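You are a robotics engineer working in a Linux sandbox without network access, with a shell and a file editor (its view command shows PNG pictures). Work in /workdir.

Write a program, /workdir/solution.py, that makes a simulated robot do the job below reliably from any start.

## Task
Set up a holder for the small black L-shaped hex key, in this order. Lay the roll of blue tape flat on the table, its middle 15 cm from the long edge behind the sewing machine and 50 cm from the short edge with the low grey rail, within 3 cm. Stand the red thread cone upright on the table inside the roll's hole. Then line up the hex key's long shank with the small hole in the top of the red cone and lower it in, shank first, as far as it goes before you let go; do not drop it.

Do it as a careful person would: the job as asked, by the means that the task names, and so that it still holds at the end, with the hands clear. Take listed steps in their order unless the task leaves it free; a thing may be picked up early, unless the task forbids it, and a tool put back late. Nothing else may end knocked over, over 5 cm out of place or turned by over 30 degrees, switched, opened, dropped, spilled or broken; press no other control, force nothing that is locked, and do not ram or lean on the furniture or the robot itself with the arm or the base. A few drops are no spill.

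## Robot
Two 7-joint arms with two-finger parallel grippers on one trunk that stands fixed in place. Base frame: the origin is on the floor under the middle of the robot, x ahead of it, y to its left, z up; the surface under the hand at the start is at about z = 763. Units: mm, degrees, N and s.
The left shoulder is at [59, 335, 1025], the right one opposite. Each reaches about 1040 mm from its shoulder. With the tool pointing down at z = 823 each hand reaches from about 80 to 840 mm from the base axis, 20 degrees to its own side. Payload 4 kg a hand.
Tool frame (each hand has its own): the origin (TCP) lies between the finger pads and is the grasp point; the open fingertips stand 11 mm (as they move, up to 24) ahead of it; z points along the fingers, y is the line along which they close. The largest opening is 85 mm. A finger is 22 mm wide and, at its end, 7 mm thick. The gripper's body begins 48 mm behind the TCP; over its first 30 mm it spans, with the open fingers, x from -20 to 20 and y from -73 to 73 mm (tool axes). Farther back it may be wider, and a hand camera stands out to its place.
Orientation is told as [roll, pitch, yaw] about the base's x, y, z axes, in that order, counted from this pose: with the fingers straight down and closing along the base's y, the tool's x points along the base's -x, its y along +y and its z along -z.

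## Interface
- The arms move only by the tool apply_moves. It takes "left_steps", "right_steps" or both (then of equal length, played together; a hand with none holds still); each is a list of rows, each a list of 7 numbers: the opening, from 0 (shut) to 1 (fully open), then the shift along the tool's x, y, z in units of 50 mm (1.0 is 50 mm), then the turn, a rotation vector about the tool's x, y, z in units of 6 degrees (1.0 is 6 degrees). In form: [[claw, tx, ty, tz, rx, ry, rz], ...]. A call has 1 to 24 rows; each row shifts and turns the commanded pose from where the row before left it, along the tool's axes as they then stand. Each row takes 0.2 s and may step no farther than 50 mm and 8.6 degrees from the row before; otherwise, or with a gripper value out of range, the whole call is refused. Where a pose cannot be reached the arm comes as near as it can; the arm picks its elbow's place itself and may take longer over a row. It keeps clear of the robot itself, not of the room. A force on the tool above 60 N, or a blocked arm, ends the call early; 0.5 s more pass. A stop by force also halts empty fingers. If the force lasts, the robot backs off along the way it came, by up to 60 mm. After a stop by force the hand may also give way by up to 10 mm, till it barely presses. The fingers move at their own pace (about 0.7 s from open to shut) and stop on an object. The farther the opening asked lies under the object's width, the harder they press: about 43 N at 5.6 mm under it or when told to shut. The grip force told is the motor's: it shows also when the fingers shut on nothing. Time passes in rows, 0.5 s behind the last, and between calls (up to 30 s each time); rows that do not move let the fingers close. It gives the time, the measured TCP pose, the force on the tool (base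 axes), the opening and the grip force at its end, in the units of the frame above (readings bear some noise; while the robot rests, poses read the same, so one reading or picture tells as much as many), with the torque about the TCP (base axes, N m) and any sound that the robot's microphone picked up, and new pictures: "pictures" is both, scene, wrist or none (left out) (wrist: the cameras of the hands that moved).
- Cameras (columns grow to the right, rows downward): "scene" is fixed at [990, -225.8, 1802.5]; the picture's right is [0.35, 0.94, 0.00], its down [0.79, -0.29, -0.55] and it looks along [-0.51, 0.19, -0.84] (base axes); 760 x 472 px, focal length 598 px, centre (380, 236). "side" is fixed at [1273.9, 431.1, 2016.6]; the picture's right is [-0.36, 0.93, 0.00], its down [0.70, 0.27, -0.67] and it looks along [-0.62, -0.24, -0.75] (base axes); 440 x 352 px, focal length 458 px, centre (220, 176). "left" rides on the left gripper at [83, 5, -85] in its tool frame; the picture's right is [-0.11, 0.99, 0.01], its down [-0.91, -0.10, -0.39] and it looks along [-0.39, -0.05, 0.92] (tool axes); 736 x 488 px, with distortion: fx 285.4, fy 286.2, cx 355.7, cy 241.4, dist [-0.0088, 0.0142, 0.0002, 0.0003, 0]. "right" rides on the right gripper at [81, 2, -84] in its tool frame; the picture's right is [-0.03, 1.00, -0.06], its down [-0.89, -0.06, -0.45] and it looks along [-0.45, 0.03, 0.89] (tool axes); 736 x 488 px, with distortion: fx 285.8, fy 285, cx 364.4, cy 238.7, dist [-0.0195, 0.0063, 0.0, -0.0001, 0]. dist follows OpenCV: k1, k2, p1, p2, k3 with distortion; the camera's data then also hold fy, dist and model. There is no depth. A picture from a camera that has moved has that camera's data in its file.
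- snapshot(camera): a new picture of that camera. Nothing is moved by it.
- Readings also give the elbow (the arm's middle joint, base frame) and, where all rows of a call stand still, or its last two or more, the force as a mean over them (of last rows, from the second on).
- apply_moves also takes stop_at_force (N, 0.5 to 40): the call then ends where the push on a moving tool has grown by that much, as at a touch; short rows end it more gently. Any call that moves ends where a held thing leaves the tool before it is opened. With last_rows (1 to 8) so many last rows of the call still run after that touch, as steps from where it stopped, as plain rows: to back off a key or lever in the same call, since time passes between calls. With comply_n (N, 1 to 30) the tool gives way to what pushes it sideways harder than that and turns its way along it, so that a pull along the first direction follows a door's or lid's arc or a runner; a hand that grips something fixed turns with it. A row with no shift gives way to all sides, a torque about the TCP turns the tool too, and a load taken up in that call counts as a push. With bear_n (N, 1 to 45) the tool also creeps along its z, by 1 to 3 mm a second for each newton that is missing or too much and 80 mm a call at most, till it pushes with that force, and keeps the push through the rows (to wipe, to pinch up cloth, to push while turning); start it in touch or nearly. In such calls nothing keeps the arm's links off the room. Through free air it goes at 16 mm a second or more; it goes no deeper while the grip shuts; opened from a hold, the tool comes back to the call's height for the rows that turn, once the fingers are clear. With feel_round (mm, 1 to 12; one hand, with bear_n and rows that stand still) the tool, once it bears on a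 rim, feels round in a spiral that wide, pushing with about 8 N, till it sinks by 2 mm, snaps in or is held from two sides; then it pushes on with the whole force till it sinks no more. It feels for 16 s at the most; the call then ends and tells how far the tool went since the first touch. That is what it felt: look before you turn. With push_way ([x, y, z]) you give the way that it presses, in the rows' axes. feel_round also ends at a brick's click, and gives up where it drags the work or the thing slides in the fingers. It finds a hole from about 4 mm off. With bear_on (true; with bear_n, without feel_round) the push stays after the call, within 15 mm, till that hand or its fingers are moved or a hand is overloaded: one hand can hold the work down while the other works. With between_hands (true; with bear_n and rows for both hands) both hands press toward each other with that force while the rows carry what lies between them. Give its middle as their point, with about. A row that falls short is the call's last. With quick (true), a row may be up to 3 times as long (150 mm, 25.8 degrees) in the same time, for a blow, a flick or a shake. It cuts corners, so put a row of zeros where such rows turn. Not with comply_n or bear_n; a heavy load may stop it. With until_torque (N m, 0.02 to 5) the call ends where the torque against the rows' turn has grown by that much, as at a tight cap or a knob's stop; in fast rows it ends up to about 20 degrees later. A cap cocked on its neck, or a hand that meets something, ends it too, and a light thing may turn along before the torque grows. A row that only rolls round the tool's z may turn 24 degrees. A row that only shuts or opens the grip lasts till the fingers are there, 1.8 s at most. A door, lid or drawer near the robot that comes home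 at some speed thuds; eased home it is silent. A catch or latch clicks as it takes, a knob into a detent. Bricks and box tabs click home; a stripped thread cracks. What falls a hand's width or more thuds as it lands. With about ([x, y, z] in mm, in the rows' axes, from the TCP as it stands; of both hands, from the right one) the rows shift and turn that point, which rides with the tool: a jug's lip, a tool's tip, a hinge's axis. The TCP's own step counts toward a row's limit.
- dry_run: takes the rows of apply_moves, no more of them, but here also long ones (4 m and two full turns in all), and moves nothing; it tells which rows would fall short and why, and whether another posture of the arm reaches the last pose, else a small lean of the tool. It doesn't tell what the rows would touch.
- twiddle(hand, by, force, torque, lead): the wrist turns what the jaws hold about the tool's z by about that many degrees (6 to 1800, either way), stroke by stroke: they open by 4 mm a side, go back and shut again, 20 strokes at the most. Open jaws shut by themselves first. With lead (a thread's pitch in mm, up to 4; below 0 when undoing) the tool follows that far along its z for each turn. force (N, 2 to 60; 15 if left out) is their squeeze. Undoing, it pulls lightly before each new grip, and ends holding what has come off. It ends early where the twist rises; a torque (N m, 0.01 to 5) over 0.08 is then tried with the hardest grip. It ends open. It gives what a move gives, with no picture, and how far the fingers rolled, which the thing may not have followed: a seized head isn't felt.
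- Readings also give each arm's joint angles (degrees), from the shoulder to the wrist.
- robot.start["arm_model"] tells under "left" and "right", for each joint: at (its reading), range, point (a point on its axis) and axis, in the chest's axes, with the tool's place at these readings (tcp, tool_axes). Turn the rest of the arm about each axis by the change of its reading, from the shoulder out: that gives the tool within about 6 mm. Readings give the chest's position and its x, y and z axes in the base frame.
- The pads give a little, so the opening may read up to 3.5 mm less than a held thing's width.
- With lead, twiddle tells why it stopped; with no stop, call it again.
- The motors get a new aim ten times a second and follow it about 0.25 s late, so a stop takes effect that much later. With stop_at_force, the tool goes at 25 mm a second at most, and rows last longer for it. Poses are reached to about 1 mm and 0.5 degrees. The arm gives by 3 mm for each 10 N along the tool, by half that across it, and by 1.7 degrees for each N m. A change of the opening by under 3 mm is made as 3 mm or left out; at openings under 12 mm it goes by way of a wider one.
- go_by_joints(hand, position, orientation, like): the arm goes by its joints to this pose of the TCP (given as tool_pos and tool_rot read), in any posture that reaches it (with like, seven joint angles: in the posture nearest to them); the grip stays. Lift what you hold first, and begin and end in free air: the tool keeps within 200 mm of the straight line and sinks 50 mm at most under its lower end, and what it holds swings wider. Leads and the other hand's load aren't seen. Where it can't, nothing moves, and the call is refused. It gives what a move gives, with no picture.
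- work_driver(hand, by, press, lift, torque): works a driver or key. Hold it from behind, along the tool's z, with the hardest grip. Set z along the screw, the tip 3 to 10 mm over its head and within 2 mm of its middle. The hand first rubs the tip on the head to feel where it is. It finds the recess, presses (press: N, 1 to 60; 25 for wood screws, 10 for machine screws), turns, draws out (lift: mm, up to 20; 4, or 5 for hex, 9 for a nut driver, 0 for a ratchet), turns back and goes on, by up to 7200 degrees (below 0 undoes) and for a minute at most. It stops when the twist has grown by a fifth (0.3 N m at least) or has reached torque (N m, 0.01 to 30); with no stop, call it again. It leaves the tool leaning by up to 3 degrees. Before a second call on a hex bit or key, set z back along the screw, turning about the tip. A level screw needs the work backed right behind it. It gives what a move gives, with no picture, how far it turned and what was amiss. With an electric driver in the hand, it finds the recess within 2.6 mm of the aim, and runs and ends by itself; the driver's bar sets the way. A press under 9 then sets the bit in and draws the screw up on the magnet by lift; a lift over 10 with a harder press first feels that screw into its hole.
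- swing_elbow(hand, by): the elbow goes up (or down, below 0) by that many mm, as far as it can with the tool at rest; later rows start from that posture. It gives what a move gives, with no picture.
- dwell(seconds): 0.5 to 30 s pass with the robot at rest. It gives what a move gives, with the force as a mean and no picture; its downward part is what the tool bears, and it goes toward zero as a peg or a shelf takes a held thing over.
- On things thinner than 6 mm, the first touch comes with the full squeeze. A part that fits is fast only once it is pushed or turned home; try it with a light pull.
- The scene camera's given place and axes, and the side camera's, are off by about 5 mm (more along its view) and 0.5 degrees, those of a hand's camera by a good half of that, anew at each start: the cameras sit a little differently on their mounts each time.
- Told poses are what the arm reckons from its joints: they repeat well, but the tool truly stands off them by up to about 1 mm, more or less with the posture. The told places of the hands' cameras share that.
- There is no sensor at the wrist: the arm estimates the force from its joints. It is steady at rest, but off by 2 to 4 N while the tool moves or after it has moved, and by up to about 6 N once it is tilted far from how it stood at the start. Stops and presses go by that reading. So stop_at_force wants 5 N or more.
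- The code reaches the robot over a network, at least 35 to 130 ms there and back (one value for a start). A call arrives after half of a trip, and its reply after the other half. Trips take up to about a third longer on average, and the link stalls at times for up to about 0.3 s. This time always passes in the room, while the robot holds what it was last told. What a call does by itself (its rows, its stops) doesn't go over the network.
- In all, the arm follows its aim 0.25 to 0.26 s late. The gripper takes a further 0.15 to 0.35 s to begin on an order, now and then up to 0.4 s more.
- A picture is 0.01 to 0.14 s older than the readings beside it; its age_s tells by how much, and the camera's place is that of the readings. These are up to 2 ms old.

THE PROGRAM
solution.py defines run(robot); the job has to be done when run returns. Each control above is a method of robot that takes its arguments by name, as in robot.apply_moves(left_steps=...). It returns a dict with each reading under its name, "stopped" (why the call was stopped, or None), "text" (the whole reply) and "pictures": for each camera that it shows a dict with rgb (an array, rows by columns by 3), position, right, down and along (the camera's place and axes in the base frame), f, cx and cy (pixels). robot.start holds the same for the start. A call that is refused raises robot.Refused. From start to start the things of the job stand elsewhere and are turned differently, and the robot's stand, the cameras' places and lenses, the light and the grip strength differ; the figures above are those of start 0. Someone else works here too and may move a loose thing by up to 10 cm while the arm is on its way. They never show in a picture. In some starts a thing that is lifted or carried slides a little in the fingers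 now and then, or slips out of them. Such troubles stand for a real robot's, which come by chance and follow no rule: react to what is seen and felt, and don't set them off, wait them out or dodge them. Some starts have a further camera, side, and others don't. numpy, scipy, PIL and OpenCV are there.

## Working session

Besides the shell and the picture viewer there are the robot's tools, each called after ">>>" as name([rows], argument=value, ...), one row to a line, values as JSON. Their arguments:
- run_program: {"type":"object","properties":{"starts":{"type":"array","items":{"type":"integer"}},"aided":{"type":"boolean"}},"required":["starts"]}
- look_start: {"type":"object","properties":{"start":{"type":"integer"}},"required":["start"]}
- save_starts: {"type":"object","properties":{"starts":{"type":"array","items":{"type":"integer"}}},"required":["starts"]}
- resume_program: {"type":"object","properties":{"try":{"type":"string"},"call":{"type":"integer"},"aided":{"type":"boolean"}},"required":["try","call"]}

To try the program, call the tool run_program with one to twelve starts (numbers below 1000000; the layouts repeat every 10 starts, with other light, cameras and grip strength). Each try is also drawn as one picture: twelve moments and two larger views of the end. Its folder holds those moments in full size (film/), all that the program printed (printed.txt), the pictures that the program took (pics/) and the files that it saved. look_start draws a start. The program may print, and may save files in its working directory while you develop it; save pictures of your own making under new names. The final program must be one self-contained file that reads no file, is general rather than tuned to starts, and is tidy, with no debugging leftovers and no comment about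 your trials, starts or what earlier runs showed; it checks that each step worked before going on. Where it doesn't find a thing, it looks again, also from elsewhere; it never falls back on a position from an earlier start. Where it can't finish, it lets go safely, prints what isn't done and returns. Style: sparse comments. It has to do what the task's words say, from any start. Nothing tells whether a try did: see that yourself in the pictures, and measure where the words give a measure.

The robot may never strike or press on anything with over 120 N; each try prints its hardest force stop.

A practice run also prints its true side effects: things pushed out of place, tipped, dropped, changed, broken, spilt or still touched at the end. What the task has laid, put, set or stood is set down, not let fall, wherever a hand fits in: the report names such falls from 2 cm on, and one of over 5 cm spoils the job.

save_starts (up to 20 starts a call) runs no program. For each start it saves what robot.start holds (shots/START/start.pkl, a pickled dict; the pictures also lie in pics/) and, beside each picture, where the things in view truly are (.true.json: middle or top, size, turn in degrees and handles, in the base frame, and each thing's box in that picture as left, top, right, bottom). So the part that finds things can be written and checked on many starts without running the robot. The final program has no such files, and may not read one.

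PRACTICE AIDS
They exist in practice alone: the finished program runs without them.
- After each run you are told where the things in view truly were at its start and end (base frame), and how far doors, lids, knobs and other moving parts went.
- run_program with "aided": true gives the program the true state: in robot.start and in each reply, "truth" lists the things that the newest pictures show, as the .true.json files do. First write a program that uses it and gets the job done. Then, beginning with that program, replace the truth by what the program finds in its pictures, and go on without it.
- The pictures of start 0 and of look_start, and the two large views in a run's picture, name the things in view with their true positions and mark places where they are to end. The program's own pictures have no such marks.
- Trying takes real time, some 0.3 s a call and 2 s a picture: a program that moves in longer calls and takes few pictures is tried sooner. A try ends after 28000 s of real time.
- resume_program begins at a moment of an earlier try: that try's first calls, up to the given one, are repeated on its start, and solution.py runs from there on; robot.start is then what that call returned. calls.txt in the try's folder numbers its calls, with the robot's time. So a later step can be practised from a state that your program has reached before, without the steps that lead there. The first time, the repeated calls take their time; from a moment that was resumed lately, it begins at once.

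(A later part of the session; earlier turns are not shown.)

```bash
cd /workdir && cat dev/p3_things.py
```

```text
# ---------------------------------------------------------------- the things

def silhouette(view, points, count=60):
    """Indices of the points that lie on their convex outline in the view, and its normals there."""
    pixels = view.project(points)
    hull = cv2.convexHull(pixels.astype(np.float32))[:, 0].astype(float)
    sides = np.roll(hull, -1, 0) - hull
    ends = np.cumsum(norm(sides))
    at = (np.arange(count) + 0.5) * ends[-1] / count
    k = np.searchsorted(ends, at)
    along = unit(sides[k])
    normals = along[:, ::-1] * [1, -1]
    apart = pixels - (hull[k] + sides[k] - along * (ends[k] - at)[:, None])[:, None]
    merit = (apart * normals[:, None]).sum(-1) - 0.05 * abs((apart * along[:, None]).sum(-1))
    return merit.argmax(1), normals


def circles(radii, heights, count):
    ring = heading(np.arange(count) * 360.0 / count)
    return np.concatenate([ring * r + UP * z for r, z in zip(radii, heights)])


@dataclass(eq=False)
class Thing:
    origin: np.ndarray
    axes: np.ndarray
    size: np.ndarray

    EDGE_MARGIN = -60.0
    PLAY = (2.0, 8.0, 2.0)  # how far it may turn in the fingers, about the tool's axes

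    @cached_property
    def points(self):
        return self.origin + self.shape() @ self.axes.T

    @property
    def axis(self):
        return self.axes[:, 2]

    def carried(self, start, end):
        """The thing after the hand that holds it has gone from one pose to another."""
        turn = end[1] @ start[1].T
        return replace(self, origin=end[0] + turn @ (self.origin - start[0]), axes=turn @ self.axes)

    def pose_like(self, other, pose):
        """The pose that is to this thing what the given pose is to the other."""
        turn = self.axes @ other.axes.T
        return self.origin + turn @ (pose[0] - other.origin), turn @ pose[1]

    @property
    def foot(self):
        return self.origin

    def set_at(self, spot, turn=0.0):
        """The thing righted, turned about the vertical and with its foot at the spot."""
        return self.carried((self.foot, np.eye(3)), (spot, spin(UP * turn) @ swing_onto(self.axis, UP)))

    def in_hand(self, views, pose):
        """Fitted to the views from several turns in the fingers of the hand that holds it."""
        best = None
        for share in (0.0, 1.5, -1.5, 3.0, -3.0):
            turn = spin(share * max(self.PLAY) * pose[1][:, np.argmax(self.PLAY)])
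            found = self.carried(pose, (pose[0], turn @ pose[1])).refined(
                views, (5, 1.5, 5), self.PLAY, reaches=(12, 8, 5, 3, 2), about=backed(pose, -15))
            if best is None or sum(found[1]) > sum(best[1]) + 0.03:
                best = found
            if min(best[1]) > 0.6:
                break
        return best

    def refined(self, views, shift, tilt=0.01, size=0.01, reaches=(6, 3, 2), about=None):
        """Fitted to the views, with the given freedom along and around the axes of the pose about."""
        pivot, frame = about or (self.origin, np.eye(3))

        def varied(x):
            turn = spin(frame @ x[3:6])
            return replace(self, origin=pivot + frame @ x[:3] + turn @ (self.origin - pivot),
                           axes=turn @ self.axes, size=self.size + x[6:])

        spread = np.concatenate([np.ones(3) * shift, np.ones(3) * tilt, np.ones(len(self.size)) * size])
        x, shares = fit(lambda x: varied(x).points, lambda x, view: varied(x).outlines(view), views, spread, reaches)
        return varied(x), shares

    def inner_edge(self, view, image, least, count):
        """The outline of a hole in the top: the last points of the shape."""
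        index = np.arange(len(self.points))[-count:]
        rim = self.points[index]
        inward = unit(rim.mean(0) - rim)
        return Outline(index, picture_normals(view, rim, np.cross(self.axis, inward), inward), image, least)


class Roll(Thing):
    """The origin is the middle of its underside, the size its outer radius."""
    NAME, WIDTH, OPENING, LIFT = "roll", 18.0, 45.0, 18.0
    CORE, HOLE, HEIGHT = 0.728, 0.675, 0.445  # as shares of the radius

    @property
    def radius(self):
        return self.size[0]

    @property
    def top(self):
        return self.origin + self.axis * self.HEIGHT * self.radius

    def shape(self):
        side = circles([1, 1, 1], np.linspace(0, self.HEIGHT, 3), 90)
        return np.concatenate([side, circles([self.CORE], [self.HEIGHT], 60)]) * self.radius

    def outlines(self, view):
        return [Outline(*silhouette(view, self.points[:-60]), view.blueness, 0.1, weight=0.5),
                self.inner_edge(view, view.blueness, 0.1, 60)]

    def surrounds(self, thing):
        return norm(level(thing.origin - self.origin)) < 0.3 * self.radius

    def grasps(self):
        """Costs and poses for taking it by its wall."""
        found = []
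        for way, side, lean in product(spokes(UP, 18), (1, -1), (0, 15, 25, -15)):
            frame = downward(way, lean)
            tips = self.origin + side * (1 + self.HOLE) / 2 * self.radius * frame[:, 1]
            found.append((abs(lean), backed((tips + UP * (9 + 0.18 * abs(lean)), frame), tip_reach(self.OPENING))))
        return found


class Cone(Thing):
    """The origin is the middle of its foot, the size its height."""
    NAME, WIDTH, OPENING, LIFT = "red cone", 46.0, 72.0, 38.0
    HEIGHT = 118.0

    @property
    def top(self):
        return self.origin + self.axis * self.size[0]

    @property
    def upright(self):
        return angle(self.axis, UP) < 8

    def shape(self):
        heights = np.concatenate([[8.0], np.linspace(11, 106, 14), [108.0]])
        thread = circles(np.interp(heights, [8, 11, 106, 108], [31.5, 33.0, 21.5, 20.0]), heights, 60)
        return np.concatenate([thread, circles([9.0], [self.HEIGHT], 24)]) * self.size[0] / self.HEIGHT

    def outlines(self, view):
        found = [Outline(*silhouette(view, self.points[:-24]), view.redness, 0.08)]
        if angle(view.place - self.top, self.axis) < 60 and view.pixels_per_mm(self.top) > 0.9:
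            found.append(self.inner_edge(view, np.log(view.rgb.min(2) + 0.15), 0.15, 24))
        return found

    def grasps(self):
        if angle(self.axis, UP) < 45:
            tilt = swing_onto(UP, self.axis)
            return [(abs(lean), (self.top - 13 * self.axis, tilt @ downward(way, lean)))
                    for way, lean in product(spokes(UP, 18), (0, 15, 30, 45, -15))]
        footward, place = unit(level(-self.axis)), self.origin + 80 * self.axis + 7 * UP
        return [(45 - lean, (place, downward(side * footward, side * lean)))
                for side, lean in product((1, -1), (45, 30, 15, 0))]


class Key(Thing):
    """The origin is its corner, the size how far the shank reaches along x and the short arm along y (either way)."""
    NAME, WIDTH, OPENING, LIFT = "hex key", 3.0, 20.0, 18.0
    LENGTHS = (93.5, 34.5)
    EDGE_MARGIN = 20.0
    PLAY = (10.0, 2.0, 1.0)

    @property
    def shank(self):
        return self.axes[:, 0]

    @property
    def arm(self):
        return self.axes[:, 1] * np.sign(self.size[1])

    @property
    def tip(self):
        return self.origin + self.shank * self.size[0]

    @property
    def foot(self):
        return self.origin + self.shank * 35 - UP * self.WIDTH / 2

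    def hung_at(self, corner, way):
        """The key with its shank straight down and its short arm pointing that way."""
        return replace(self, origin=corner, axes=axes(np.cross(way, UP) * np.sign(self.size[1]), -UP))

    def grasp_at(self, point, way, lean=0):
        return backed((point + UP * (0.19 * lean - self.WIDTH / 2), downward(way, lean)), tip_reach(self.OPENING))

    def grasps(self):
        return [(0.3 * along + 2 * lean, self.grasp_at(self.origin + along * self.shank, side * self.shank, lean))
                for along, side, lean in product((35, 50, 70), (1, -1), (0, 15))] + self.arm_grasps()

    def arm_grasps(self):
        """By the end of the short arm, so that the fingers stay clear of the cone."""
        point = self.origin + (abs(self.size[1]) - 4) * self.arm
        return [(0, self.grasp_at(point, -self.arm)), (40, self.grasp_at(point, self.arm))]

    def shape(self):
        shank, arm = np.diag([*self.size, 0])[:2]
        return np.concatenate([np.outer(np.linspace(0.08, 0.94, 24), shank),
                               np.outer(np.linspace(0.2, 0.88, 10), arm), [shank, arm]])

    def outlines(self, view):
        lines = view.dark_lines(self.WIDTH * view.pixels_per_mm(self.points.mean(0)))
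        ways = np.array([self.shank] * 24 + [self.arm] * 10 + [self.shank, self.arm])
        along = unit(view.project(self.points + ways) - view.project(self.points))
        return [Outline(np.arange(34), along[:34, ::-1] * [1, -1], lines, 0.1, find_ridges),
                Outline(np.arange(34, 36), along[34:], lines, 0.08, weight=2.0)]


@dataclass(eq=False)
class Table:
    """corner: where the back edge meets the rail's edge; along runs down the back edge, inward away from it."""
    corner: np.ndarray
    inward: np.ndarray

    @property
    def along(self):
        return np.cross(UP, self.inward)

    @property
    def z(self):
        return self.corner[2]

    def point(self, along, inward, height=0.0):
        return self.corner + np.stack(np.broadcast_arrays(along, inward, height), -1) @ [self.along, self.inward, UP]

    def local(self, points):
        return (points - self.corner) @ np.column_stack([self.along, self.inward, UP])

    def under(self, point):
        return level(point) + UP * self.z

    def on_strip(self, points, margin=0.0):
        place = self.local(points)[..., :2]
        return np.all((place >= margin) & (place <= np.array(STRIP) - margin), -1)


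def floor_plan(z, step):
    x, y = np.meshgrid(np.arange(0, 1400, step), np.arange(-1000, 1000, step))
    return np.stack([x, y, np.full(x.shape, z)], -1)


def locate_roll(views, z, z_spread, table=None):
    """Looks for a blue ring with a hole that is not blue."""
    step = 4.0
    grid = floor_plan(z + 24, step)
    radius = np.hypot(*np.mgrid[-24:25, -24:25]) * step
    ring, hole, around = (radius > 42) & (radius < 53), radius < 30, (radius > 82) & (radius < 94)
    pattern = (ring / ring.sum() - hole / hole.sum() - 0.5 * around / around.sum()).astype(np.float32)
    votes = sum(np.maximum(cv2.filter2D(v.seen_at(np.float32(v.blueness > 0.14), grid), -1, pattern) - 0.2, 0)
                for v in views)
    if table:
        votes = votes * table.on_strip(grid)
    if votes.max() < 0.3:
        return None
    roll = Roll(grid.reshape(-1, 3)[votes.argmax()] - UP * 24, np.eye(3), np.array([56.0]))
    roll, shares = roll.refined(views, (15, 15, z_spread), size=5, reaches=(14, 10, 6, 4))
    return roll if max(shares) > 0.4 else None


def locate_table(views, roll):
    """Finds the back edge, which the roll lies near, and the short edge at its rail end."""
    if not roll:
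        return None
    step, inside = 3.0, roll.origin
    grid = floor_plan(inside[2], step)
    places, normals, weights = [], [], []
    for view in views:
        low = view.rgb.min(2)
        light = cv2.GaussianBlur(view.seen_at(np.minimum(low, 1.0), grid), (0, 0), 1.0)
        slope = np.stack([cv2.Sobel(light, cv2.CV_32F, 1, 0), cv2.Sobel(light, cv2.CV_32F, 0, 1)], -1)
        edge = cv2.Canny(*(np.int16(s * 500) for s in np.moveaxis(slope, 2, 0)), 120, 180, L2gradient=True) > 0
        place, normal = grid[edge], np.pad(unit(slope[edge]), ((0, 0), (0, 1)))
        keep = view.covers(view.project(place - 12 * normal))
        keep &= view.seen_at(low, place - 12 * normal) < 0.72 * view.seen_at(low, place + 12 * normal)
        for depth in (12, 30, 60):
            keep &= view.seen_at(view.bare, place + depth * normal) > 0.5
        place, normal = place[keep], normal[keep]
        from_outside = ((view.place - place) * normal).sum(1) < 0
        sharpness = norm(view.project(place + normal) - view.project(place))
        places.append(place)
        normals.append(normal)
        weights.append(np.where(from_outside, 0.3, 1.0) * sharpness * np.sqrt(view.weight))
    places, normals, weights = map(np.concatenate, (places, normals, weights))

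    def best_line(way, usable, farthest):
        depth = (inside - places) @ way
        facing = usable & (normals @ way > 0.95)
        votes = np.histogram(depth[facing], np.arange(0, farthest, 3.0), weights=weights[facing] ** 0.3)[0]
        votes = np.convolve(votes, [0.3, 0.6, 0.9, 1, 0.9, 0.6, 0.3], "same")
        return votes.max(), facing & (abs(depth - 3.0 * votes.argmax() - 1.5) < 12)

    inward = max(heading(np.arange(-100, 100, 0.5)), key=lambda way: best_line(way, True, STRIP[1])[0])
    _, back = best_line(inward, True, STRIP[1])
    if back.sum() * step < 400:
        return None
    middle = np.average(places[back], 0, weights[back])
    along = np.cross(UP, inward)
    lean = np.polyfit((places[back] - middle) @ along, (places[back] - middle) @ inward, 1, w=weights[back])[0]
    inward = unit(inward - lean * along)
    along, depth = np.cross(UP, inward), (places - middle) @ inward
    _, side = best_line(along, (depth > 10) & (depth < 260), STRIP[0])
    if side.sum() * step < 100:
        return None
    return Table(middle + along * np.average((places[side] - middle) @ along, weights=weights[side] ** 2), inward)


def red_overlap(cone, views):
    """How well the cone's thread covers what is red around it, summed over the views."""
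    total = 0.0
    for view in views:
        pixels = view.project(cone.points[:-24:4])
        if view.covers(pixels).mean() < 0.5:
            continue
        margin = 15 * view.pixels_per_mm(cone.origin)
        low = np.maximum(pixels.min(0) - margin, 0).astype(int)
        high = np.minimum(pixels.max(0) + margin, view.size).astype(int)
        red = view.redness[low[1]:high[1], low[0]:high[0]] > 0.17
        model = cv2.fillConvexPoly(np.zeros(red.shape, np.uint8), cv2.convexHull(np.int32(pixels - low + 0.5)), 1) > 0
        total += ((red & model).sum() / max((red | model).sum(), 1)) ** 2
    return total


def locate_cone(views, table):
    """Tries the cone, standing and lying, at each red patch over the table."""
    guesses = []
    for view in views:
        red = cv2.morphologyEx(np.uint8(view.redness > 0.2), cv2.MORPH_OPEN, np.ones((3, 3), np.uint8))
        _, _, stats, middles = cv2.connectedComponentsWithStats(red)
        for area, pixel in zip(stats[1:, cv2.CC_STAT_AREA], middles[1:]):
            standing, lying = view.on_plane(pixel, table.z + 52), view.on_plane(pixel, table.z + 29)
            if table.on_strip(standing, -20) and 900 < area / view.pixels_per_mm(standing) ** 2 < 16000:
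                guesses.append((standing, UP))
                guesses += [(lying, unit(way - 0.12 * UP)) for way in heading(np.arange(0, 360, 20.0))]
    cones = [Cone(middle - 52 * axis, axes(axis, spokes(axis, 1)[0]), np.array([Cone.HEIGHT]))
             for middle, axis in guesses]
    if not cones:
        return None
    cone = max(cones, key=lambda c: red_overlap(c, views))
    cone, _ = cone.refined(views, (15, 15, 8), 12, reaches=(16, 12, 8, 5, 4))
    if cone.upright and cone.origin[2] < table.z + 12:
        cone = replace(cone, origin=table.under(cone.origin + 52 * cone.axis), axes=np.eye(3))
    cone, shares = cone.refined(views, (5, 5, 0.5), reaches=(5, 3))
    return cone if max(shares) > 0.45 else None


def key_in_view(view, table, area):
    """The best dark stroke of the shank's length in an area of the table, as a key, and its contrast."""
    step = 1.5
    grid = table.point(*np.meshgrid(*(np.arange(low, high, step) for low, high in area.T)), Key.WIDTH / 2)
    seen = view.covers(view.project(grid), 6)
    if not seen.any():
        return None, 0.0
    width = Key.WIDTH * view.pixels_per_mm(grid[seen][norm(grid[seen] - view.place).argmin()])
    on_table = seen & (view.seen_at(cv2.erode(closed(view.bare, width), np.ones((3, 3), np.uint8)), grid) > 0.5)
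    plan = np.minimum(view.seen_at(view.dark_lines(width), grid), 0.45) * on_table
    plan = cv2.GaussianBlur(cv2.dilate(plan, np.ones((3, 3), np.uint8)), (0, 0), 0.7) - cv2.blur(plan, (15, 15))
    middles = np.argwhere(plan > 0.08)[:, ::-1]
    if not len(middles):
        return None, 0.0
    middles = middles[::len(middles) // 2500 + 1]

    def mean_along(image, starts, ways, first, last):
        cells = np.int32(starts[..., None, :] + ways[..., None, :] * np.linspace(first, last, 6)[:, None] / step + 0.5)
        return image[np.clip(cells[..., 1], 0, len(image) - 1), np.clip(cells[..., 0], 0, image.shape[1] - 1)].mean(-1)

    ways = heading(np.arange(0, 180, 2.5))[:, :2]
    parts = np.array([mean_along(plan, middles[:, None], ways, *span)
                      for span in ((-41, -16), (-12, 12), (16, 41), (-74, -54), (54, 74))])
    scores = 0.5 * (parts[:3].mean(0) + parts[:3].min(0)) - np.maximum(parts[3:].max(0), 0)
    best = np.unravel_index(scores.argmax(), scores.shape)
    middle, way, contrast = middles[best[0]], ways[best[1]], scores[best]
    guessed = np.where(on_table, plan, 0.4 * contrast)
    corner, shank, arm = max(((middle - end * way * half / step, end * way, side * way[::-1] * [1, -1])
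                              for end, side, half in product((1, -1), (1, -1), np.arange(39, 56, step))),
                             key=lambda o: mean_along(guessed, o[0], o[2], 8, 30))
    contrast += 0.5 * mean_along(guessed, corner, arm, 8, 30)
    shank, arm = (way @ [table.along, table.inward] for way in (shank, arm))
    size = np.multiply(Key.LENGTHS, [1, np.cross(shank, arm)[2]])
    return Key(table.point(*(area[0] + corner * step), Key.WIDTH / 2), axes(UP, shank), size), contrast


def locate_key(views, table, near=None):
    area = np.array([(20.0, -40.0), STRIP])
    if near is not None:
        area = np.clip(table.local(near)[:2] + [[-220], [220]], *area)
    found = [(*key_in_view(view, table, area), view) for view in views]
    found = sorted((f for f in found if f[1] > 0.1), key=lambda f: -f[1])
    for key, _, view in found:
        if sum(contrast for other, contrast, _ in found if norm(other.foot - key.foot) < 35) > 0.3:
            key, shares = key.refined([view], (5, 5, 0.01), (0.01, 0.01, 4), 2, reaches=(8, 6, 4))
            if shares[0] > 0.55:
                return key
    return None


def key_on_rim(views, cone):
    """Whether all views show the key's short arm standing out over the top of the cone."""
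    ways = spokes(UP, 72)[:, None, None]
    points = (cone.top + UP * Key.WIDTH / 2 + ways * np.linspace(8, 28, 9)[:, None]
              + np.cross(UP, ways) * np.arange(-6, 7, 2.0)[:, None, None])
    contrasts = []
    for view in views:
        lines = cv2.dilate(view.dark_lines(Key.WIDTH * view.pixels_per_mm(cone.top)), np.ones((3, 3), np.uint8))
        contrasts.append(np.percentile(view.seen_at(lines, points), 25, axis=-1))
    return np.min(contrasts, 0).max() > 0.2


def locate_clutter(views, table, things):
    """Points that fill whatever else stands on the table, as far as no view sees past them."""
    grid = table.point(*np.mgrid[20:STRIP[0]:10, 20:STRIP[1]:10, 2:Cone.HEIGHT:10])
    shown, free = np.zeros((2, *grid.shape[:3]), bool)
    for view in views:
        bare = closed(view.bare, 3)
        strange = np.uint8(bare < 0.5)
        fingers = slice(int(view.centre[1]), None)
        strange[fingers] &= view.bright[fingers] > 0.4
        for thing in things:
            outline = cv2.convexHull(np.int32(view.project(thing.points)))
            cv2.polylines(cv2.fillConvexPoly(strange, outline, 0), [outline], True, 0, 13)
        shown |= view.seen_at(np.float32(strange), grid) > 0.5
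        free |= view.seen_at(bare, grid) > 0.5
    ground = cv2.morphologyEx(np.uint8(shown & ~free)[..., 0].copy(), cv2.MORPH_OPEN, np.ones((3, 3), np.uint8))
    filled = binary_dilation(ground > 0)[..., None] & binary_dilation(np.logical_and.accumulate(~free, 2))
    return grid[filled]
```

```bash
cd /workdir && cat dev/p4_kin.py dev/p5_arms.py
```

```text
# ---------------------------------------------------------------- the arms' kinematics

def line(start, end, step=30.0, turn_step=7.0, long_way=False):
    """Evenly spaced poses after start, up to end."""
    turn = Rotation.from_matrix(end[1] @ start[1].T).as_rotvec(degrees=True)
    if long_way:
        turn = turn - 360 * unit(turn)
    count = int(max(1, np.ceil(norm(end[0] - start[0]) / step), np.ceil(norm(turn) / turn_step)))
    shares = np.arange(1, count + 1)[:, None] / count
    return list(zip(start[0] + shares * (end[0] - start[0]), spin(shares * turn) @ start[1]))


def route(poses, step=30.0, turn_step=7.0):
    return [pose for a, b in zip(poses, poses[1:]) for pose in line(a, b, step, turn_step)]


def shifted(pose, by):
    return pose[0] + by, pose[1]


def backed(pose, by):
    return shifted(pose, -by * pose[1][:, 2])


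def apart(a, b):
    """The distance between two poses, a degree counting as a millimetre."""
    return max(norm(a[0] - b[0]), np.degrees(Rotation.from_matrix(a[1].T @ b[1]).magnitude()))


def nearest(grasps, pose):
    return min((grasp for _, grasp in grasps), key=partial(apart, pose))


def zyz_angles(matrix, branch):
    return [np.arctan2(branch * matrix[1, 2], branch * matrix[0, 2]), branch * np.arccos(np.clip(matrix[2, 2], -1, 1)),
            np.arctan2(branch * matrix[2, 1], -branch * matrix[2, 0])]


class Chain:
    """One arm's joints, turned back to where they all read zero and the arm points straight up."""

    def __init__(self, start, side):
        model = start["arm_model"][side]
        chest = np.array(start["chest axes"], float)
        points = np.array([*model["point"], model["tcp"]]) @ chest + start["chest position"]
        ways = unit(np.array([*model["axis"], *model["tool_axes"]]) @ chest)
        for k, reading in enumerate(model["at"]):
            back = spin(-reading * ways[k]).T
            points[k + 1:] = (points[k + 1:] - points[k]) @ back + points[k]
            ways[k + 1:] = ways[k + 1:] @ back
        self.base, self.links = points[0], np.diff(points, axis=0)
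        self.ways, self.tool = ways[:7], axes(ways[9], ways[7])
        self.crosses = np.cross(np.eye(3), self.ways[:, None])
        self.shoulder = level(points[0]) + UP * points[1, 2]
        self.upper, self.fore, self.hand = np.diff(points[1::2, 2])
        self.limits = np.array(model["range"], float).T
        self.limits[0, 3] = 18.0  # the elbow stays bent

    def forward(self, joints):
        """The tool's pose, a point on each joint's axis, and these axes."""
        a = np.radians(joints)[:, None, None]
        turns = np.eye(3) + np.sin(a) * self.crosses + (1 - np.cos(a)) * (self.crosses @ self.crosses)
        frame, points, ways = np.eye(3), [self.base], []
        for turn, link, way in zip(turns, self.links, self.ways):
            frame = frame @ turn
            ways.append(frame @ way)
            points.append(points[-1] + frame @ link)
        return (points[-1], frame @ self.tool), np.array(points[:7]), np.array(ways)

    def slack(self, joints):
        """The room to the nearest limit; the elbow's bend needs less, as it follows from the pose alone."""
        return (np.minimum(joints - self.limits[0], self.limits[1] - joints) * [1, 1, 1, 2.5, 1, 1, 1]).min()

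    def postures(self, pose, swings=(0.0,)):
        """Joint angles for a pose, with the elbow swung by the given angles from straight up."""
        reach = backed(pose, self.hand)[0] - self.shoulder
        out = (self.upper ** 2 - self.fore ** 2 + reach @ reach) / (2 * norm(reach))
        if abs(out) >= self.upper:
            return []
        way, found = unit(reach), []
        for swing in swings:
            rise = spin(way * swing) @ axes(way, UP)[:, 0]
            upper = way * out + rise * np.sqrt(self.upper ** 2 - out ** 2)
            hinge = np.cross(rise, way)
            shoulder, elbow = (axes(link, np.cross(hinge, link)) for link in (upper, reach - upper))
            first = min((zyz_angles(shoulder, branch) for branch in (1, -1)), key=lambda q: abs(q[2]))
            for branch in (1, -1):
                last = zyz_angles(elbow.T @ pose[1] @ self.tool.T, branch)
                joints = np.array([*np.degrees(first), angle(upper, reach - upper), *np.degrees(last)])
                found.append(joints * np.sign(self.ways.sum(1)))
        return [joints for joints in found if self.slack(joints) > 5]

    def track(self, joints, poses, slack=3.0):
        """Joint angles along the poses with the least joint motion; None if they run into a limit."""
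        found = []
        for position, frame in poses:
            for _ in range(6):
                (tcp, tool), points, ways = self.forward(joints)
                error = np.concatenate([position - tcp, 100 * np.cross(tool.T, frame.T).sum(0)])
                if norm(error) < 2:
                    break
                slopes = np.vstack([np.cross(ways, tcp - points).T, 200 * ways.T])
                joints = joints + np.degrees(slopes.T @ np.linalg.solve(slopes @ slopes.T + 25 * np.eye(6), error))
            else:
                return None
            if self.slack(joints) < slack:
                return None
            found.append(joints)
        return found


# ---------------------------------------------------------------- the arms

class Arm:
    """One arm with its gripper and camera. readings is shared with the other arm."""

    def __init__(self, robot, side, readings):
        self.robot, self.side, self.readings = robot, side, readings
        self.chain = Chain(robot.start, side)
        self.opening = FULL_OPENING
        self.load = None  # what it holds, in the tool's frame
        self.mount, self.mount_share = np.zeros(3), 0.6
        self.first_view = self.view_of(robot.start["pictures"][side])
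        position, frame = self.pose
        self.eye, self.gaze = (self.first_view.place - position) @ frame, self.first_view.axes[2] @ frame

    def reading(self, name):
        return np.array(self.readings[f"{self.side}_{name}"], float)

    @property
    def pose(self):
        turn = Rotation.from_euler("xyz", self.reading("tool_rot"), degrees=True)
        return self.reading("tool_pos"), turn.as_matrix() @ TOOL_DOWN

    @property
    def joints(self):
        return self.reading("joint angles")

    @property
    def held(self):
        return self.load.carried(NOWHERE, self.pose)

    @property
    def loaded(self):
        return self.load is not None and self.reading("grip_width") > 0.35 * self.load.WIDTH

    def hold(self, thing):
        self.load = thing.carried(self.pose, NOWHERE)

    def view_of(self, picture):
        if self.mount_share < 0.8 and self.reading("grip_width") > FULL_OPENING - 1:
            mount, share = calibrate(View(picture), self.pose)
            if share > self.mount_share:
                self.mount, self.mount_share = mount, share
        return View(picture, self.mount)

    def look(self):
        return self.view_of(self.robot.snapshot(camera=self.side)["pictures"][self.side])

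    def looking(self, place, target):
        """The pose in which the camera looks from a place at a target."""
        outward = level(target - self.chain.shoulder)
        frame = axes(target - place, outward) @ axes(self.gaze, heading(0.0)).T
        return place - frame @ self.eye, frame

    def call(self, control, **arguments):
        try:
            self.readings.update(control(**arguments))
        except self.robot.Refused as refusal:
            raise Setback(f"the {self.side} arm refused a move: {refusal}") from None
        return self.readings["stopped"]

    def follow(self, poses, **options):
        for first in range(0, len(poses), 24):
            part = [self.pose, *poses[first:first + 24]]
            rows = [[self.opening / FULL_OPENING, *(b[0] - a[0]) @ a[1] / 50,
                     *Rotation.from_matrix(a[1].T @ b[1]).as_rotvec(degrees=True) / 6] for a, b in zip(part, part[1:])]
            stopped = self.call(self.robot.apply_moves, **{f"{self.side}_steps": np.array(rows).tolist()}, **options)
            if stopped:
                return stopped
        return None

    def expect_at(self, pose, stopped):
        if stopped or apart(self.pose, pose) > 8:
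            raise Setback(f"the {self.side} hand did not get where it was sent: {stopped or 'out of reach'}")

    def move(self, *poses, step=30.0):
        self.expect_at(poses[-1], self.follow(route([self.pose, *poses], step)))

    def move_joints(self, pose, joints):
        angles = Rotation.from_matrix(pose[1] @ TOOL_DOWN).as_euler("xyz", degrees=True)
        self.expect_at(pose, self.call(self.robot.go_by_joints, hand=self.side, position=pose[0].tolist(),
                                       orientation=angles.tolist(), like=joints.tolist()))

    def feel(self, pose, step, expected=0.0):
        """Goes toward a pose till it touches, and returns how far short it ended.

        A stop that comes sooner than expected is tried again, as the force reading is noisy.
        """
        for _ in range(4):
            before = self.pose
            stopped = self.follow(line(before, pose, step, 2.0), stop_at_force=TOUCH_FORCE)
            if not stopped or "as was asked" not in stopped:
                self.expect_at(pose, stopped)
                return 0.0
            if apart(self.pose, pose) < expected or apart(self.pose, before) < 2:
                break
        return apart(self.pose, pose)

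    def grip(self, opening):
        self.opening = opening
        self.follow([self.pose] * 3)

    def let_go(self, opening):
        self.load = None
        self.grip(opening)


def hand_spheres(opening):
    """Spheres (x, y, z, radius, in the tool's frame) that wrap the fingers, the gripper, its camera and the wrist."""
    half, tip = opening / 2, tip_reach(opening)
    finger = np.array([*((x, half + 5, tip - back, 7) for x in (-5, 5) for back in (7, 19, 31)),
                       *np.linspace((0, half + 12, tip - 48, 18), (0, 52, -62, 22), 3)])
    body = [*((0, 0, z, 45) for z in range(-90, -280, -45)), (88, 0, -98, 35), (55, 0, -125, 30), (50, 0, -175, 45)]
    return np.concatenate([finger, finger * [1, -1, 1, 1], body])


def in_poses(points, poses):
    return np.array([position + points @ frame.T for position, frame in poses])


def crowding(gap):
    return np.maximum(AMPLE_GAP - gap, 0)


class Space:
    """The room that one arm has, between the things on the table and the rest of the robot."""
    LINK_RADIUS = 50.0

    def __init__(self, table, obstacles, chain, other_chain, other_joints):
        self.table, self.chain = table, chain
        pose, points, _ = other_chain.forward(other_joints)
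        robot = [in_poses(hand_spheres(FULL_OPENING)[:, :3], [pose])[0],
                 np.linspace(points[1], points[3], 12), np.linspace(points[3], points[5], 10),
                 np.linspace(chain.shoulder - 280 * UP, chain.shoulder, 8), np.linspace(700 * UP, 1800 * UP, 25)]
        self.robot, self.obstacles = cKDTree(np.concatenate(robot)), cKDTree(obstacles)

    def gaps(self, centres, radii):
        places = self.table.local(centres)
        reach = np.max(radii) + AMPLE_GAP
        return np.min([self.obstacles.query(centres, distance_upper_bound=reach)[0],
                       self.robot.query(centres, distance_upper_bound=reach + self.LINK_RADIUS)[0] - self.LINK_RADIUS,
                       *(((fixture - places) * [1, 1, -1]).max(-1) for fixture in FIXTURES),
                       STRIP[0] - places[..., 0]], 0) - radii

    def hand_gaps(self, poses, opening, load=None):
        spheres = hand_spheres(opening)
        if load:
            spheres = np.concatenate([spheres, np.pad(load.points[::len(load.points) // 75 + 1], ((0, 0), (0, 1)))])
        centres, radii = in_poses(spheres[:, :3], poses), spheres[:, 3]
        return np.where(centres[..., 2] - radii < self.table.z - 4, 0, self.gaps(centres, radii)).min(1)

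    def track(self, joints, poses, slack=8.0):
        """The joint angles at the last pose, if the arm gets through all of them with its forearm clear."""
        path = self.chain.track(joints, poses, slack)
        if path is None:
            return None
        points = np.array([self.chain.forward(joints)[1] for joints in path[::-3]])
        forearm = np.linspace(points[:, 3], points[:, 5], 6)
        clear = min(self.gaps(forearm, self.LINK_RADIUS).min(), forearm[..., 2].min() - self.table.z - self.LINK_RADIUS)
        return path[-1] if clear > 2 * slack else None

    def passage(self, start, end, opening, load, long_way=False):
        """The best clear way for the hand and its load: straight, round a side, or else over the top."""
        poses = [start, *line(start, end, 25.0, 12.0, long_way)]
        ramp = np.clip((0.5 - abs(np.linspace(-0.5, 0.5, len(poses)))) / 0.35, 0, 1)[:, None]
        side = np.cross(UP, unit(level(end[0] - start[0])))
        detours = [(0, 0 * ramp)] + [(400 + rise, UP * rise + 0 * ramp) for rise in (70, 130, 180)]
        for offset in (sign * size for size in range(30, 250, 35) for sign in (1, -1)):
            detours += [(0.3 * abs(offset), side * offset * ramp), (0.6 * abs(offset), side * offset + 0 * ramp)]
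        best, least = None, np.inf
        for cost, offsets in sorted(detours, key=lambda detour: detour[0]):
            if cost > least:
                break
            way = route([start, *map(shifted, poses, offsets), end], 26.0, 13.0)
            gaps = self.hand_gaps(way, opening, load)
            overhang = np.maximum(60 - self.table.local(np.array([p for p, _ in way]))[:, :2].min(1), 0)
            cost += 3 * crowding(gaps).max() + 3 * crowding(gaps).mean() + 8 * overhang.mean()
            if gaps.min() > min(LEAST_GAP, gaps[0] - 1) and cost < least:
                best, least = way, cost
        return best

    def ways(self, start, load, endings):
        """Clear ways to carry the load from start through one of the endings, with that ending."""
        opening = load.WIDTH
        for ending in endings:
            if not all(self.chain.postures(pose, SWINGS[:5]) for pose in ending):
                continue
            if self.hand_gaps(route(ending), load.OPENING).min() < LEAST_GAP:
                continue
            if self.hand_gaps([ending[0], *route(ending[:-1])], opening, load).min() < LEAST_GAP:
                continue
            far_turn = Rotation.from_matrix(ending[0][1] @ start[1].T).magnitude() > np.radians(110)
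            for long_way in (False, True)[:1 + far_turn]:
                way = self.passage(start, ending[0], opening, load, long_way)
                if way:
                    yield way, ending
```

```bash
cd /workdir && sed -n 1,330p dev/p6_job.py
```

```text
# ---------------------------------------------------------------- the job

class Job:
    def __init__(self, robot):
        readings = dict(robot.start)
        self.robot = robot
        self.arms = [Arm(robot, side, readings) for side in ("right", "left")]
        self.table = None
        self.things = {}
        self.clutter = np.zeros((0, 3))
        self.rests = {}
        self.key_let_go = False
        self.undone = list(STEPS)

    @property
    def goal(self):
        return self.table.point(GOAL_FROM_RAIL_EDGE, GOAL_FROM_BACK_EDGE)

    def other(self, arm):
        return self.arms[arm is self.arms[0]]

    def space(self, arm, without=None, other_joints=None):
        other = self.other(arm)
        obstacles = [self.clutter] + [thing.points for kind, thing in self.things.items() if kind is not without]
        return Space(self.table, np.concatenate(obstacles), arm.chain, other.chain,
                     other.joints if other_joints is None else other_joints)

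    # ---- getting about

    def aloft(self, pose):
        return backed(pose, max(self.table.z + TRAVEL_HEIGHT - pose[0][2], 0) / max(-pose[1][2, 2], 0.5))

    def rise(self, arm):
        pose, space = arm.pose, self.space(arm)
        missing = self.table.z + TRAVEL_HEIGHT - pose[0][2]
        if missing < 10:
            return
        homeward = unit(level(arm.chain.shoulder - pose[0]))
        ends = [shifted(pose, missing * (UP + share * homeward)) for share in (0, 0.5, 1)]
        if pose[1][2, 2] < -0.5:
            ends.insert(0, self.aloft(pose))
        arm.move(next((end for end in ends if space.track(arm.joints, line(pose, end), 1.0) is not None), ends[0]))

    def travel(self, arm, pose, joints):
        if abs(arm.joints - joints).max() < 5 and apart(arm.pose, pose) < 5:
            return
        self.rise(arm)
        arm.move_joints(pose, joints)

    def viewpoint(self, arm, target, places, other_joints=None):
        """A pose and posture to look at a target from the first of the places that can be had, or nearer home."""
        space = self.space(arm, other_joints=other_joints)
        for pull, place in product(range(0, 500, 40), places):
            pose = arm.looking(place + pull * unit(level(arm.chain.shoulder - place)), target)
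            if space.hand_gaps([pose], FULL_OPENING)[0] > AMPLE_GAP - 1:
                for joints in arm.chain.postures(pose, SWINGS[:3]):
                    if space.track(joints, [pose], 12.0) is not None:
                        return pose, joints
        return None

    def look_at(self, arm, target, places):
        viewpoint = self.viewpoint(arm, target, places)
        if not viewpoint:
            return []
        self.travel(arm, *viewpoint)
        return [arm.look()]

    def park(self, arm):
        if arm not in self.rests:
            along, aim = (200, 300) if arm.side == "right" else (820, 720)
            rest = self.viewpoint(arm, self.table.point(aim, 130), [self.table.point(along, 160, 450)])
            self.rests[arm] = rest or (arm.pose, arm.joints)
        self.travel(arm, *self.rests[arm])
        if arm.opening < FULL_OPENING:
            arm.grip(FULL_OPENING)

    # ---- looking

    def find_table(self):
        fixed = [View(picture, weight=0.05) for name, picture in self.robot.start["pictures"].items()
                 if name in ("scene", "side")]
        views = [arm.first_view for arm in self.arms] + fixed
        for tilt in (25, 20, -60, 0):
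            self.table = locate_table(views, locate_roll(views, ROUGH_TABLE_Z, 20))
            if self.table:
                break
            for arm in self.arms:
                arm.follow(line(arm.pose, (arm.pose[0] + 20 * UP, spin([0, tilt, 0]) @ arm.pose[1])))
                views.append(arm.look())
        else:
            raise Setback("the table's edges or the roll are not in sight")
        views = self.survey()
        self.touch_table()
        self.table = locate_table(views, self.locate(Roll, views)) or self.table

    def touch_table(self):
        """Takes the table's height from a light touch on a free spot."""
        for spot, arm in product(self.free_spots(self.table.point(300, 150)), self.arms):
            pose = backed((spot, downward(unit(level(spot - arm.chain.shoulder)), 0)), tip_reach(Key.OPENING))
            for joints in arm.chain.postures(self.aloft(pose)):
                if self.space(arm).track(joints, line(self.aloft(pose), pose)) is not None:
                    self.travel(arm, self.aloft(pose), joints)
                    arm.opening = Key.OPENING
                    arm.move(backed(pose, 25))
                    if arm.feel(backed(pose, -20), 2.5):
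                        self.table.corner[2] += arm.pose[0][2] - pose[0][2]
                    return

    def locate(self, kind, views, near=None):
        if kind is Roll:
            thing = locate_roll(views, self.table.z, 0.5, self.table)
        elif kind is Cone:
            thing = locate_cone(views, self.table)
        else:
            thing = locate_key(views, self.table, near)
        self.things.pop(kind, None)
        if thing:
            self.things[kind] = thing
        return thing

    def survey(self):
        for arm in sorted(self.arms, key=lambda arm: -arm.pose[0][2]):
            self.park(arm)
        views = [arm.look() for arm in self.arms]
        for kind in (Roll, Cone, Key):
            self.locate(kind, views)
        self.clutter = locate_clutter(views, self.table, self.things.values())
        return views

    def find(self, kind):
        """The thing as last seen, or as found by a closer look at each part of the table."""
        for along, inward in product((400, 620, 180, 840), (130, 330)):
            if kind in self.things:
                break
            arm, target = self.arms[along > 500], self.table.point(along, inward)
            self.park(self.other(arm))
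            views = self.look_at(arm, target, [self.table.point(along, min(inward + 60, 300), 360)])
            if views:
                self.locate(kind, views)
        if kind not in self.things:
            raise Setback(f"the {kind.NAME} is nowhere to be seen")
        return self.things[kind]

    # ---- taking and putting

    def plan(self, thing, grasps, endings):
        """An arm, a grasp and the posture over it from which the thing can be carried through one of the endings."""
        options = []
        for arm in self.arms:
            space = self.space(arm, type(thing), self.rests[self.other(arm)][1])
            for cost, grasp in grasps:
                if arm.chain.postures(grasp, SWINGS[:5]) and self.table.on_strip(grasp[0], thing.EDGE_MARGIN):
                    gap = space.hand_gaps([backed(grasp, back) for back in (0, 30, 60, 100)], thing.OPENING).min()
                    outward = level(grasp[0] - arm.chain.shoulder)
                    cost += 0.1 * angle(level(grasp[1][:, 0]), outward) + 0.05 * norm(outward) + 2 * crowding(gap)
                    if gap > LEAST_GAP:
                        options.append((cost, arm, space, grasp))
        for _, arm, space, grasp in sorted(options, key=lambda option: option[0])[:150]:
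            entry, lifted, load = self.aloft(grasp), shifted(grasp, UP * thing.LIFT), thing.carried(grasp, NOWHERE)
            postures = [(joints, space.track(joints, route([entry, grasp, lifted])))
                        for joints in arm.chain.postures(entry, SWINGS)]
            postures = [pair for pair in postures if pair[1] is not None]
            for way, ending in islice(space.ways(lifted, load, endings(thing, grasp)), 8 if postures else 0):
                for joints, at_lift in postures:
                    if space.track(at_lift, way + route(ending)) is not None:
                        return arm, grasp, joints
        return None

    def close_in(self, arm, kind, grasps, grasp):
        """Brings the open fingers round the thing; False if it turns out to lie elsewhere."""
        arm.opening = kind.OPENING
        for back in (120, 50):
            arm.move(backed(grasp, back))
            seen = self.locate(kind, [arm.look()], grasp[0])
            if not seen:
                raise Setback(f"the {kind.NAME} is no longer where it was")
            planned, grasp = grasp, nearest(grasps(seen), grasp)
            if apart(grasp, planned) > 15:
                return False
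        arm.move(backed(grasp, 48))
        if kind is Key:
            arm.move(backed(grasp, 15))
            short = arm.feel(backed(grasp, -8), 1.5, 13) - 8
        else:
            short = arm.feel(grasp, 5)
        if abs(short) > 6:
            raise Setback(f"the fingers did not get round the {kind.NAME}")
        if kind is Key:
            seen = replace(seen, origin=seen.origin + UP * short)
        thing, shares = seen.refined([arm.look()], (3, 3, 0.01), (0.01, 0.01, 2), 1.0, reaches=(6, 4, 2))
        self.things[kind] = thing
        return shares[0] > 0.35 and apart(nearest(grasps(thing), arm.pose), arm.pose) < 6

    def fetch(self, kind, *errands):
        """Grips and lifts a thing for the first errand (grasps, endings) that is feasible."""
        for _ in range(6):
            thing = self.things[kind]
            for grasps, endings in errands:
                plan = self.plan(thing, grasps(thing), endings)
                if plan:
                    break
            else:
                raise Setback(f"there is no way to take the {kind.NAME} where it is")
            arm, grasp, joints = plan
            self.park(self.other(arm))
            self.travel(arm, self.aloft(grasp), joints)
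            if self.close_in(arm, kind, grasps, grasp):
                arm.grip(0.0)
                arm.hold(self.things.pop(kind))
                arm.move(shifted(arm.pose, UP * kind.LIFT), step=8)
                self.check_hold(arm, [arm.look()])
                return arm, endings
        raise Setback(f"the {kind.NAME} does not stay in place")

    def check_hold(self, arm, views):
        """Measures how the thing sits in the fingers now."""
        name = arm.load.NAME
        if not arm.loaded:
            raise Setback(f"the {name} is not in the fingers")
        held, shares = arm.held.in_hand(views, arm.pose)
        if shares[0] < 0.35:
            raise Setback(f"the {name} does not sit in the fingers as it should")
        arm.hold(held)

    def carry(self, arm, endings):
        """Carries what is held to the beginning of an ending, and returns that ending."""
        space = self.space(arm)
        for slack in (8.0, 2.0):
            for way, ending in islice(space.ways(arm.pose, arm.load, endings(arm.held, arm.pose)), 30):
                if space.track(arm.joints, way + route(ending), slack) is not None:
                    arm.move(*way, step=20)
                    return ending
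        raise Setback(f"there is no way to carry the {arm.load.NAME}")

    def set_down(self, arm, spot_in):
        """Lowers what is held onto the table, at the spot that spot_in finds in the hand's view."""
        lift = arm.load.LIFT
        for _ in range(6):
            view = arm.look()
            self.check_hold(arm, [view])
            above = arm.held.set_at(spot_in(view) + UP * lift).pose_like(arm.held, arm.pose)
            settled = apart(arm.pose, above) < 4
            arm.move(above, step=10)
            if settled:
                arm.move(above)
                if 0 < arm.feel(shifted(above, -UP * (lift + 10)), 2.5, 18) < 18:
                    return self.leave(arm)
                arm.move(above, step=10)
        raise Setback(f"the {arm.load.NAME} does not come down on the table")

    def leave(self, arm):
        arm.let_go(arm.load.OPENING)
        arm.move(backed(arm.pose, 45), step=12)

    def onto(self, spots, thing, pose, turns=(0, 25, -25, 50, -50, 80, -80, 115, -115, 150, -150, 180)):
        for spot, turn in product(spots, turns):
            down = thing.set_at(spot, turn).pose_like(thing, pose)
            yield [shifted(down, UP * thing.LIFT), down]

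    def free_spots(self, near, without=None):
        """A few spots of the table with room around them, near a point and the goal but out of the holder's way."""
        spots = self.table.point(*np.mgrid[110:900:20, 110:380:20]).reshape(-1, 3)
        others = [self.clutter, self.goal + 60 * spokes(UP, 12)]
        others += [thing.points for kind, thing in self.things.items() if kind is not without]
        room = cKDTree(np.concatenate(others)[:, :2]).query(spots[:, :2])[0]
        costs = norm(spots - self.table.under(near)) + 0.7 * norm(spots - self.goal) + 10 * np.maximum(120 - room, 0)
        for _ in range(3):
            spot = spots[costs.argmin()]
            costs[norm(spots - spot) < 100] = np.inf
            yield spot

    def aside(self, thing, pose):
        for spot in self.free_spots(pose[0], type(thing)):
            turns = sorted(range(-180, 180, 30), key=abs)
            if isinstance(thing, Key):
                turns.sort(key=lambda turn: angle(thing.set_at(spot, turn).shank, spot - self.goal) + 0.5 * abs(turn))
            yield from self.onto([spot], thing, pose, turns)

    def put_aside(self, arm):
        ending = self.carry(arm, self.aside)
        spot = self.table.under(arm.load.carried(NOWHERE, ending[-1]).foot)
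        self.set_down(arm, lambda view: spot)

    def move_aside(self, kind):
        self.put_aside(self.fetch(kind, (kind.grasps, self.aside))[0])

    def recover(self):
        """Puts down whatever is still held."""
        for arm in self.arms:
            with suppress(Setback):
                if arm.loaded:
                    self.park(self.other(arm))
                    views = [each.look() for each in self.arms]
                    for kind, thing in list(self.things.items()):
                        self.things[kind] = self.locate(kind, views) or thing
                    self.carry(arm, self.aside)
            with suppress(Setback):
                if arm.loaded:
                    arm.feel(shifted(arm.pose, UP * (self.table.z - arm.pose[0][2])), 3)
            with suppress(Setback):
                if arm.load:
                    self.leave(arm)

    # ---- the three steps

    def lay_roll(self):
        radius = self.things[Roll].radius
        spots = self.goal + np.concatenate([offset * spokes(UP, 16) for offset in (0, 5, 10, 15)])
        others = {kind: thing.points for kind, thing in self.things.items() if kind is not Roll}
        gaps = {kind: cKDTree(points[:, :2]).query(spots[:, :2])[0] - radius
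                for kind, points in {**others, None: self.clutter}.items()}
        best = (norm(spots - self.goal) + 2 * np.maximum(16 - np.min(list(gaps.values()), 0), 0)).argmin()
        for kind in others:
            if gaps[kind][best] < LEAST_GAP + 3:
                return self.move_aside(kind)
        endings = partial(self.onto, [spots[best]])
        arm, _ = self.fetch(Roll, (Roll.grasps, endings))
        self.carry(arm, endings)
        self.set_down(arm, lambda view: spots[best])

    def roll_in(self, view):
        roll, shares = self.things[Roll].refined([view], (5, 5, 0.01), size=0.5, reaches=(8, 5, 3, 2))
        if shares[0] < 0.35:
            raise Setback("the roll is no longer where it was")
        self.things[Roll] = roll
        return roll.origin

    def stand_cone(self):
        if not self.things[Cone].upright:
            return self.move_aside(Cone)
```

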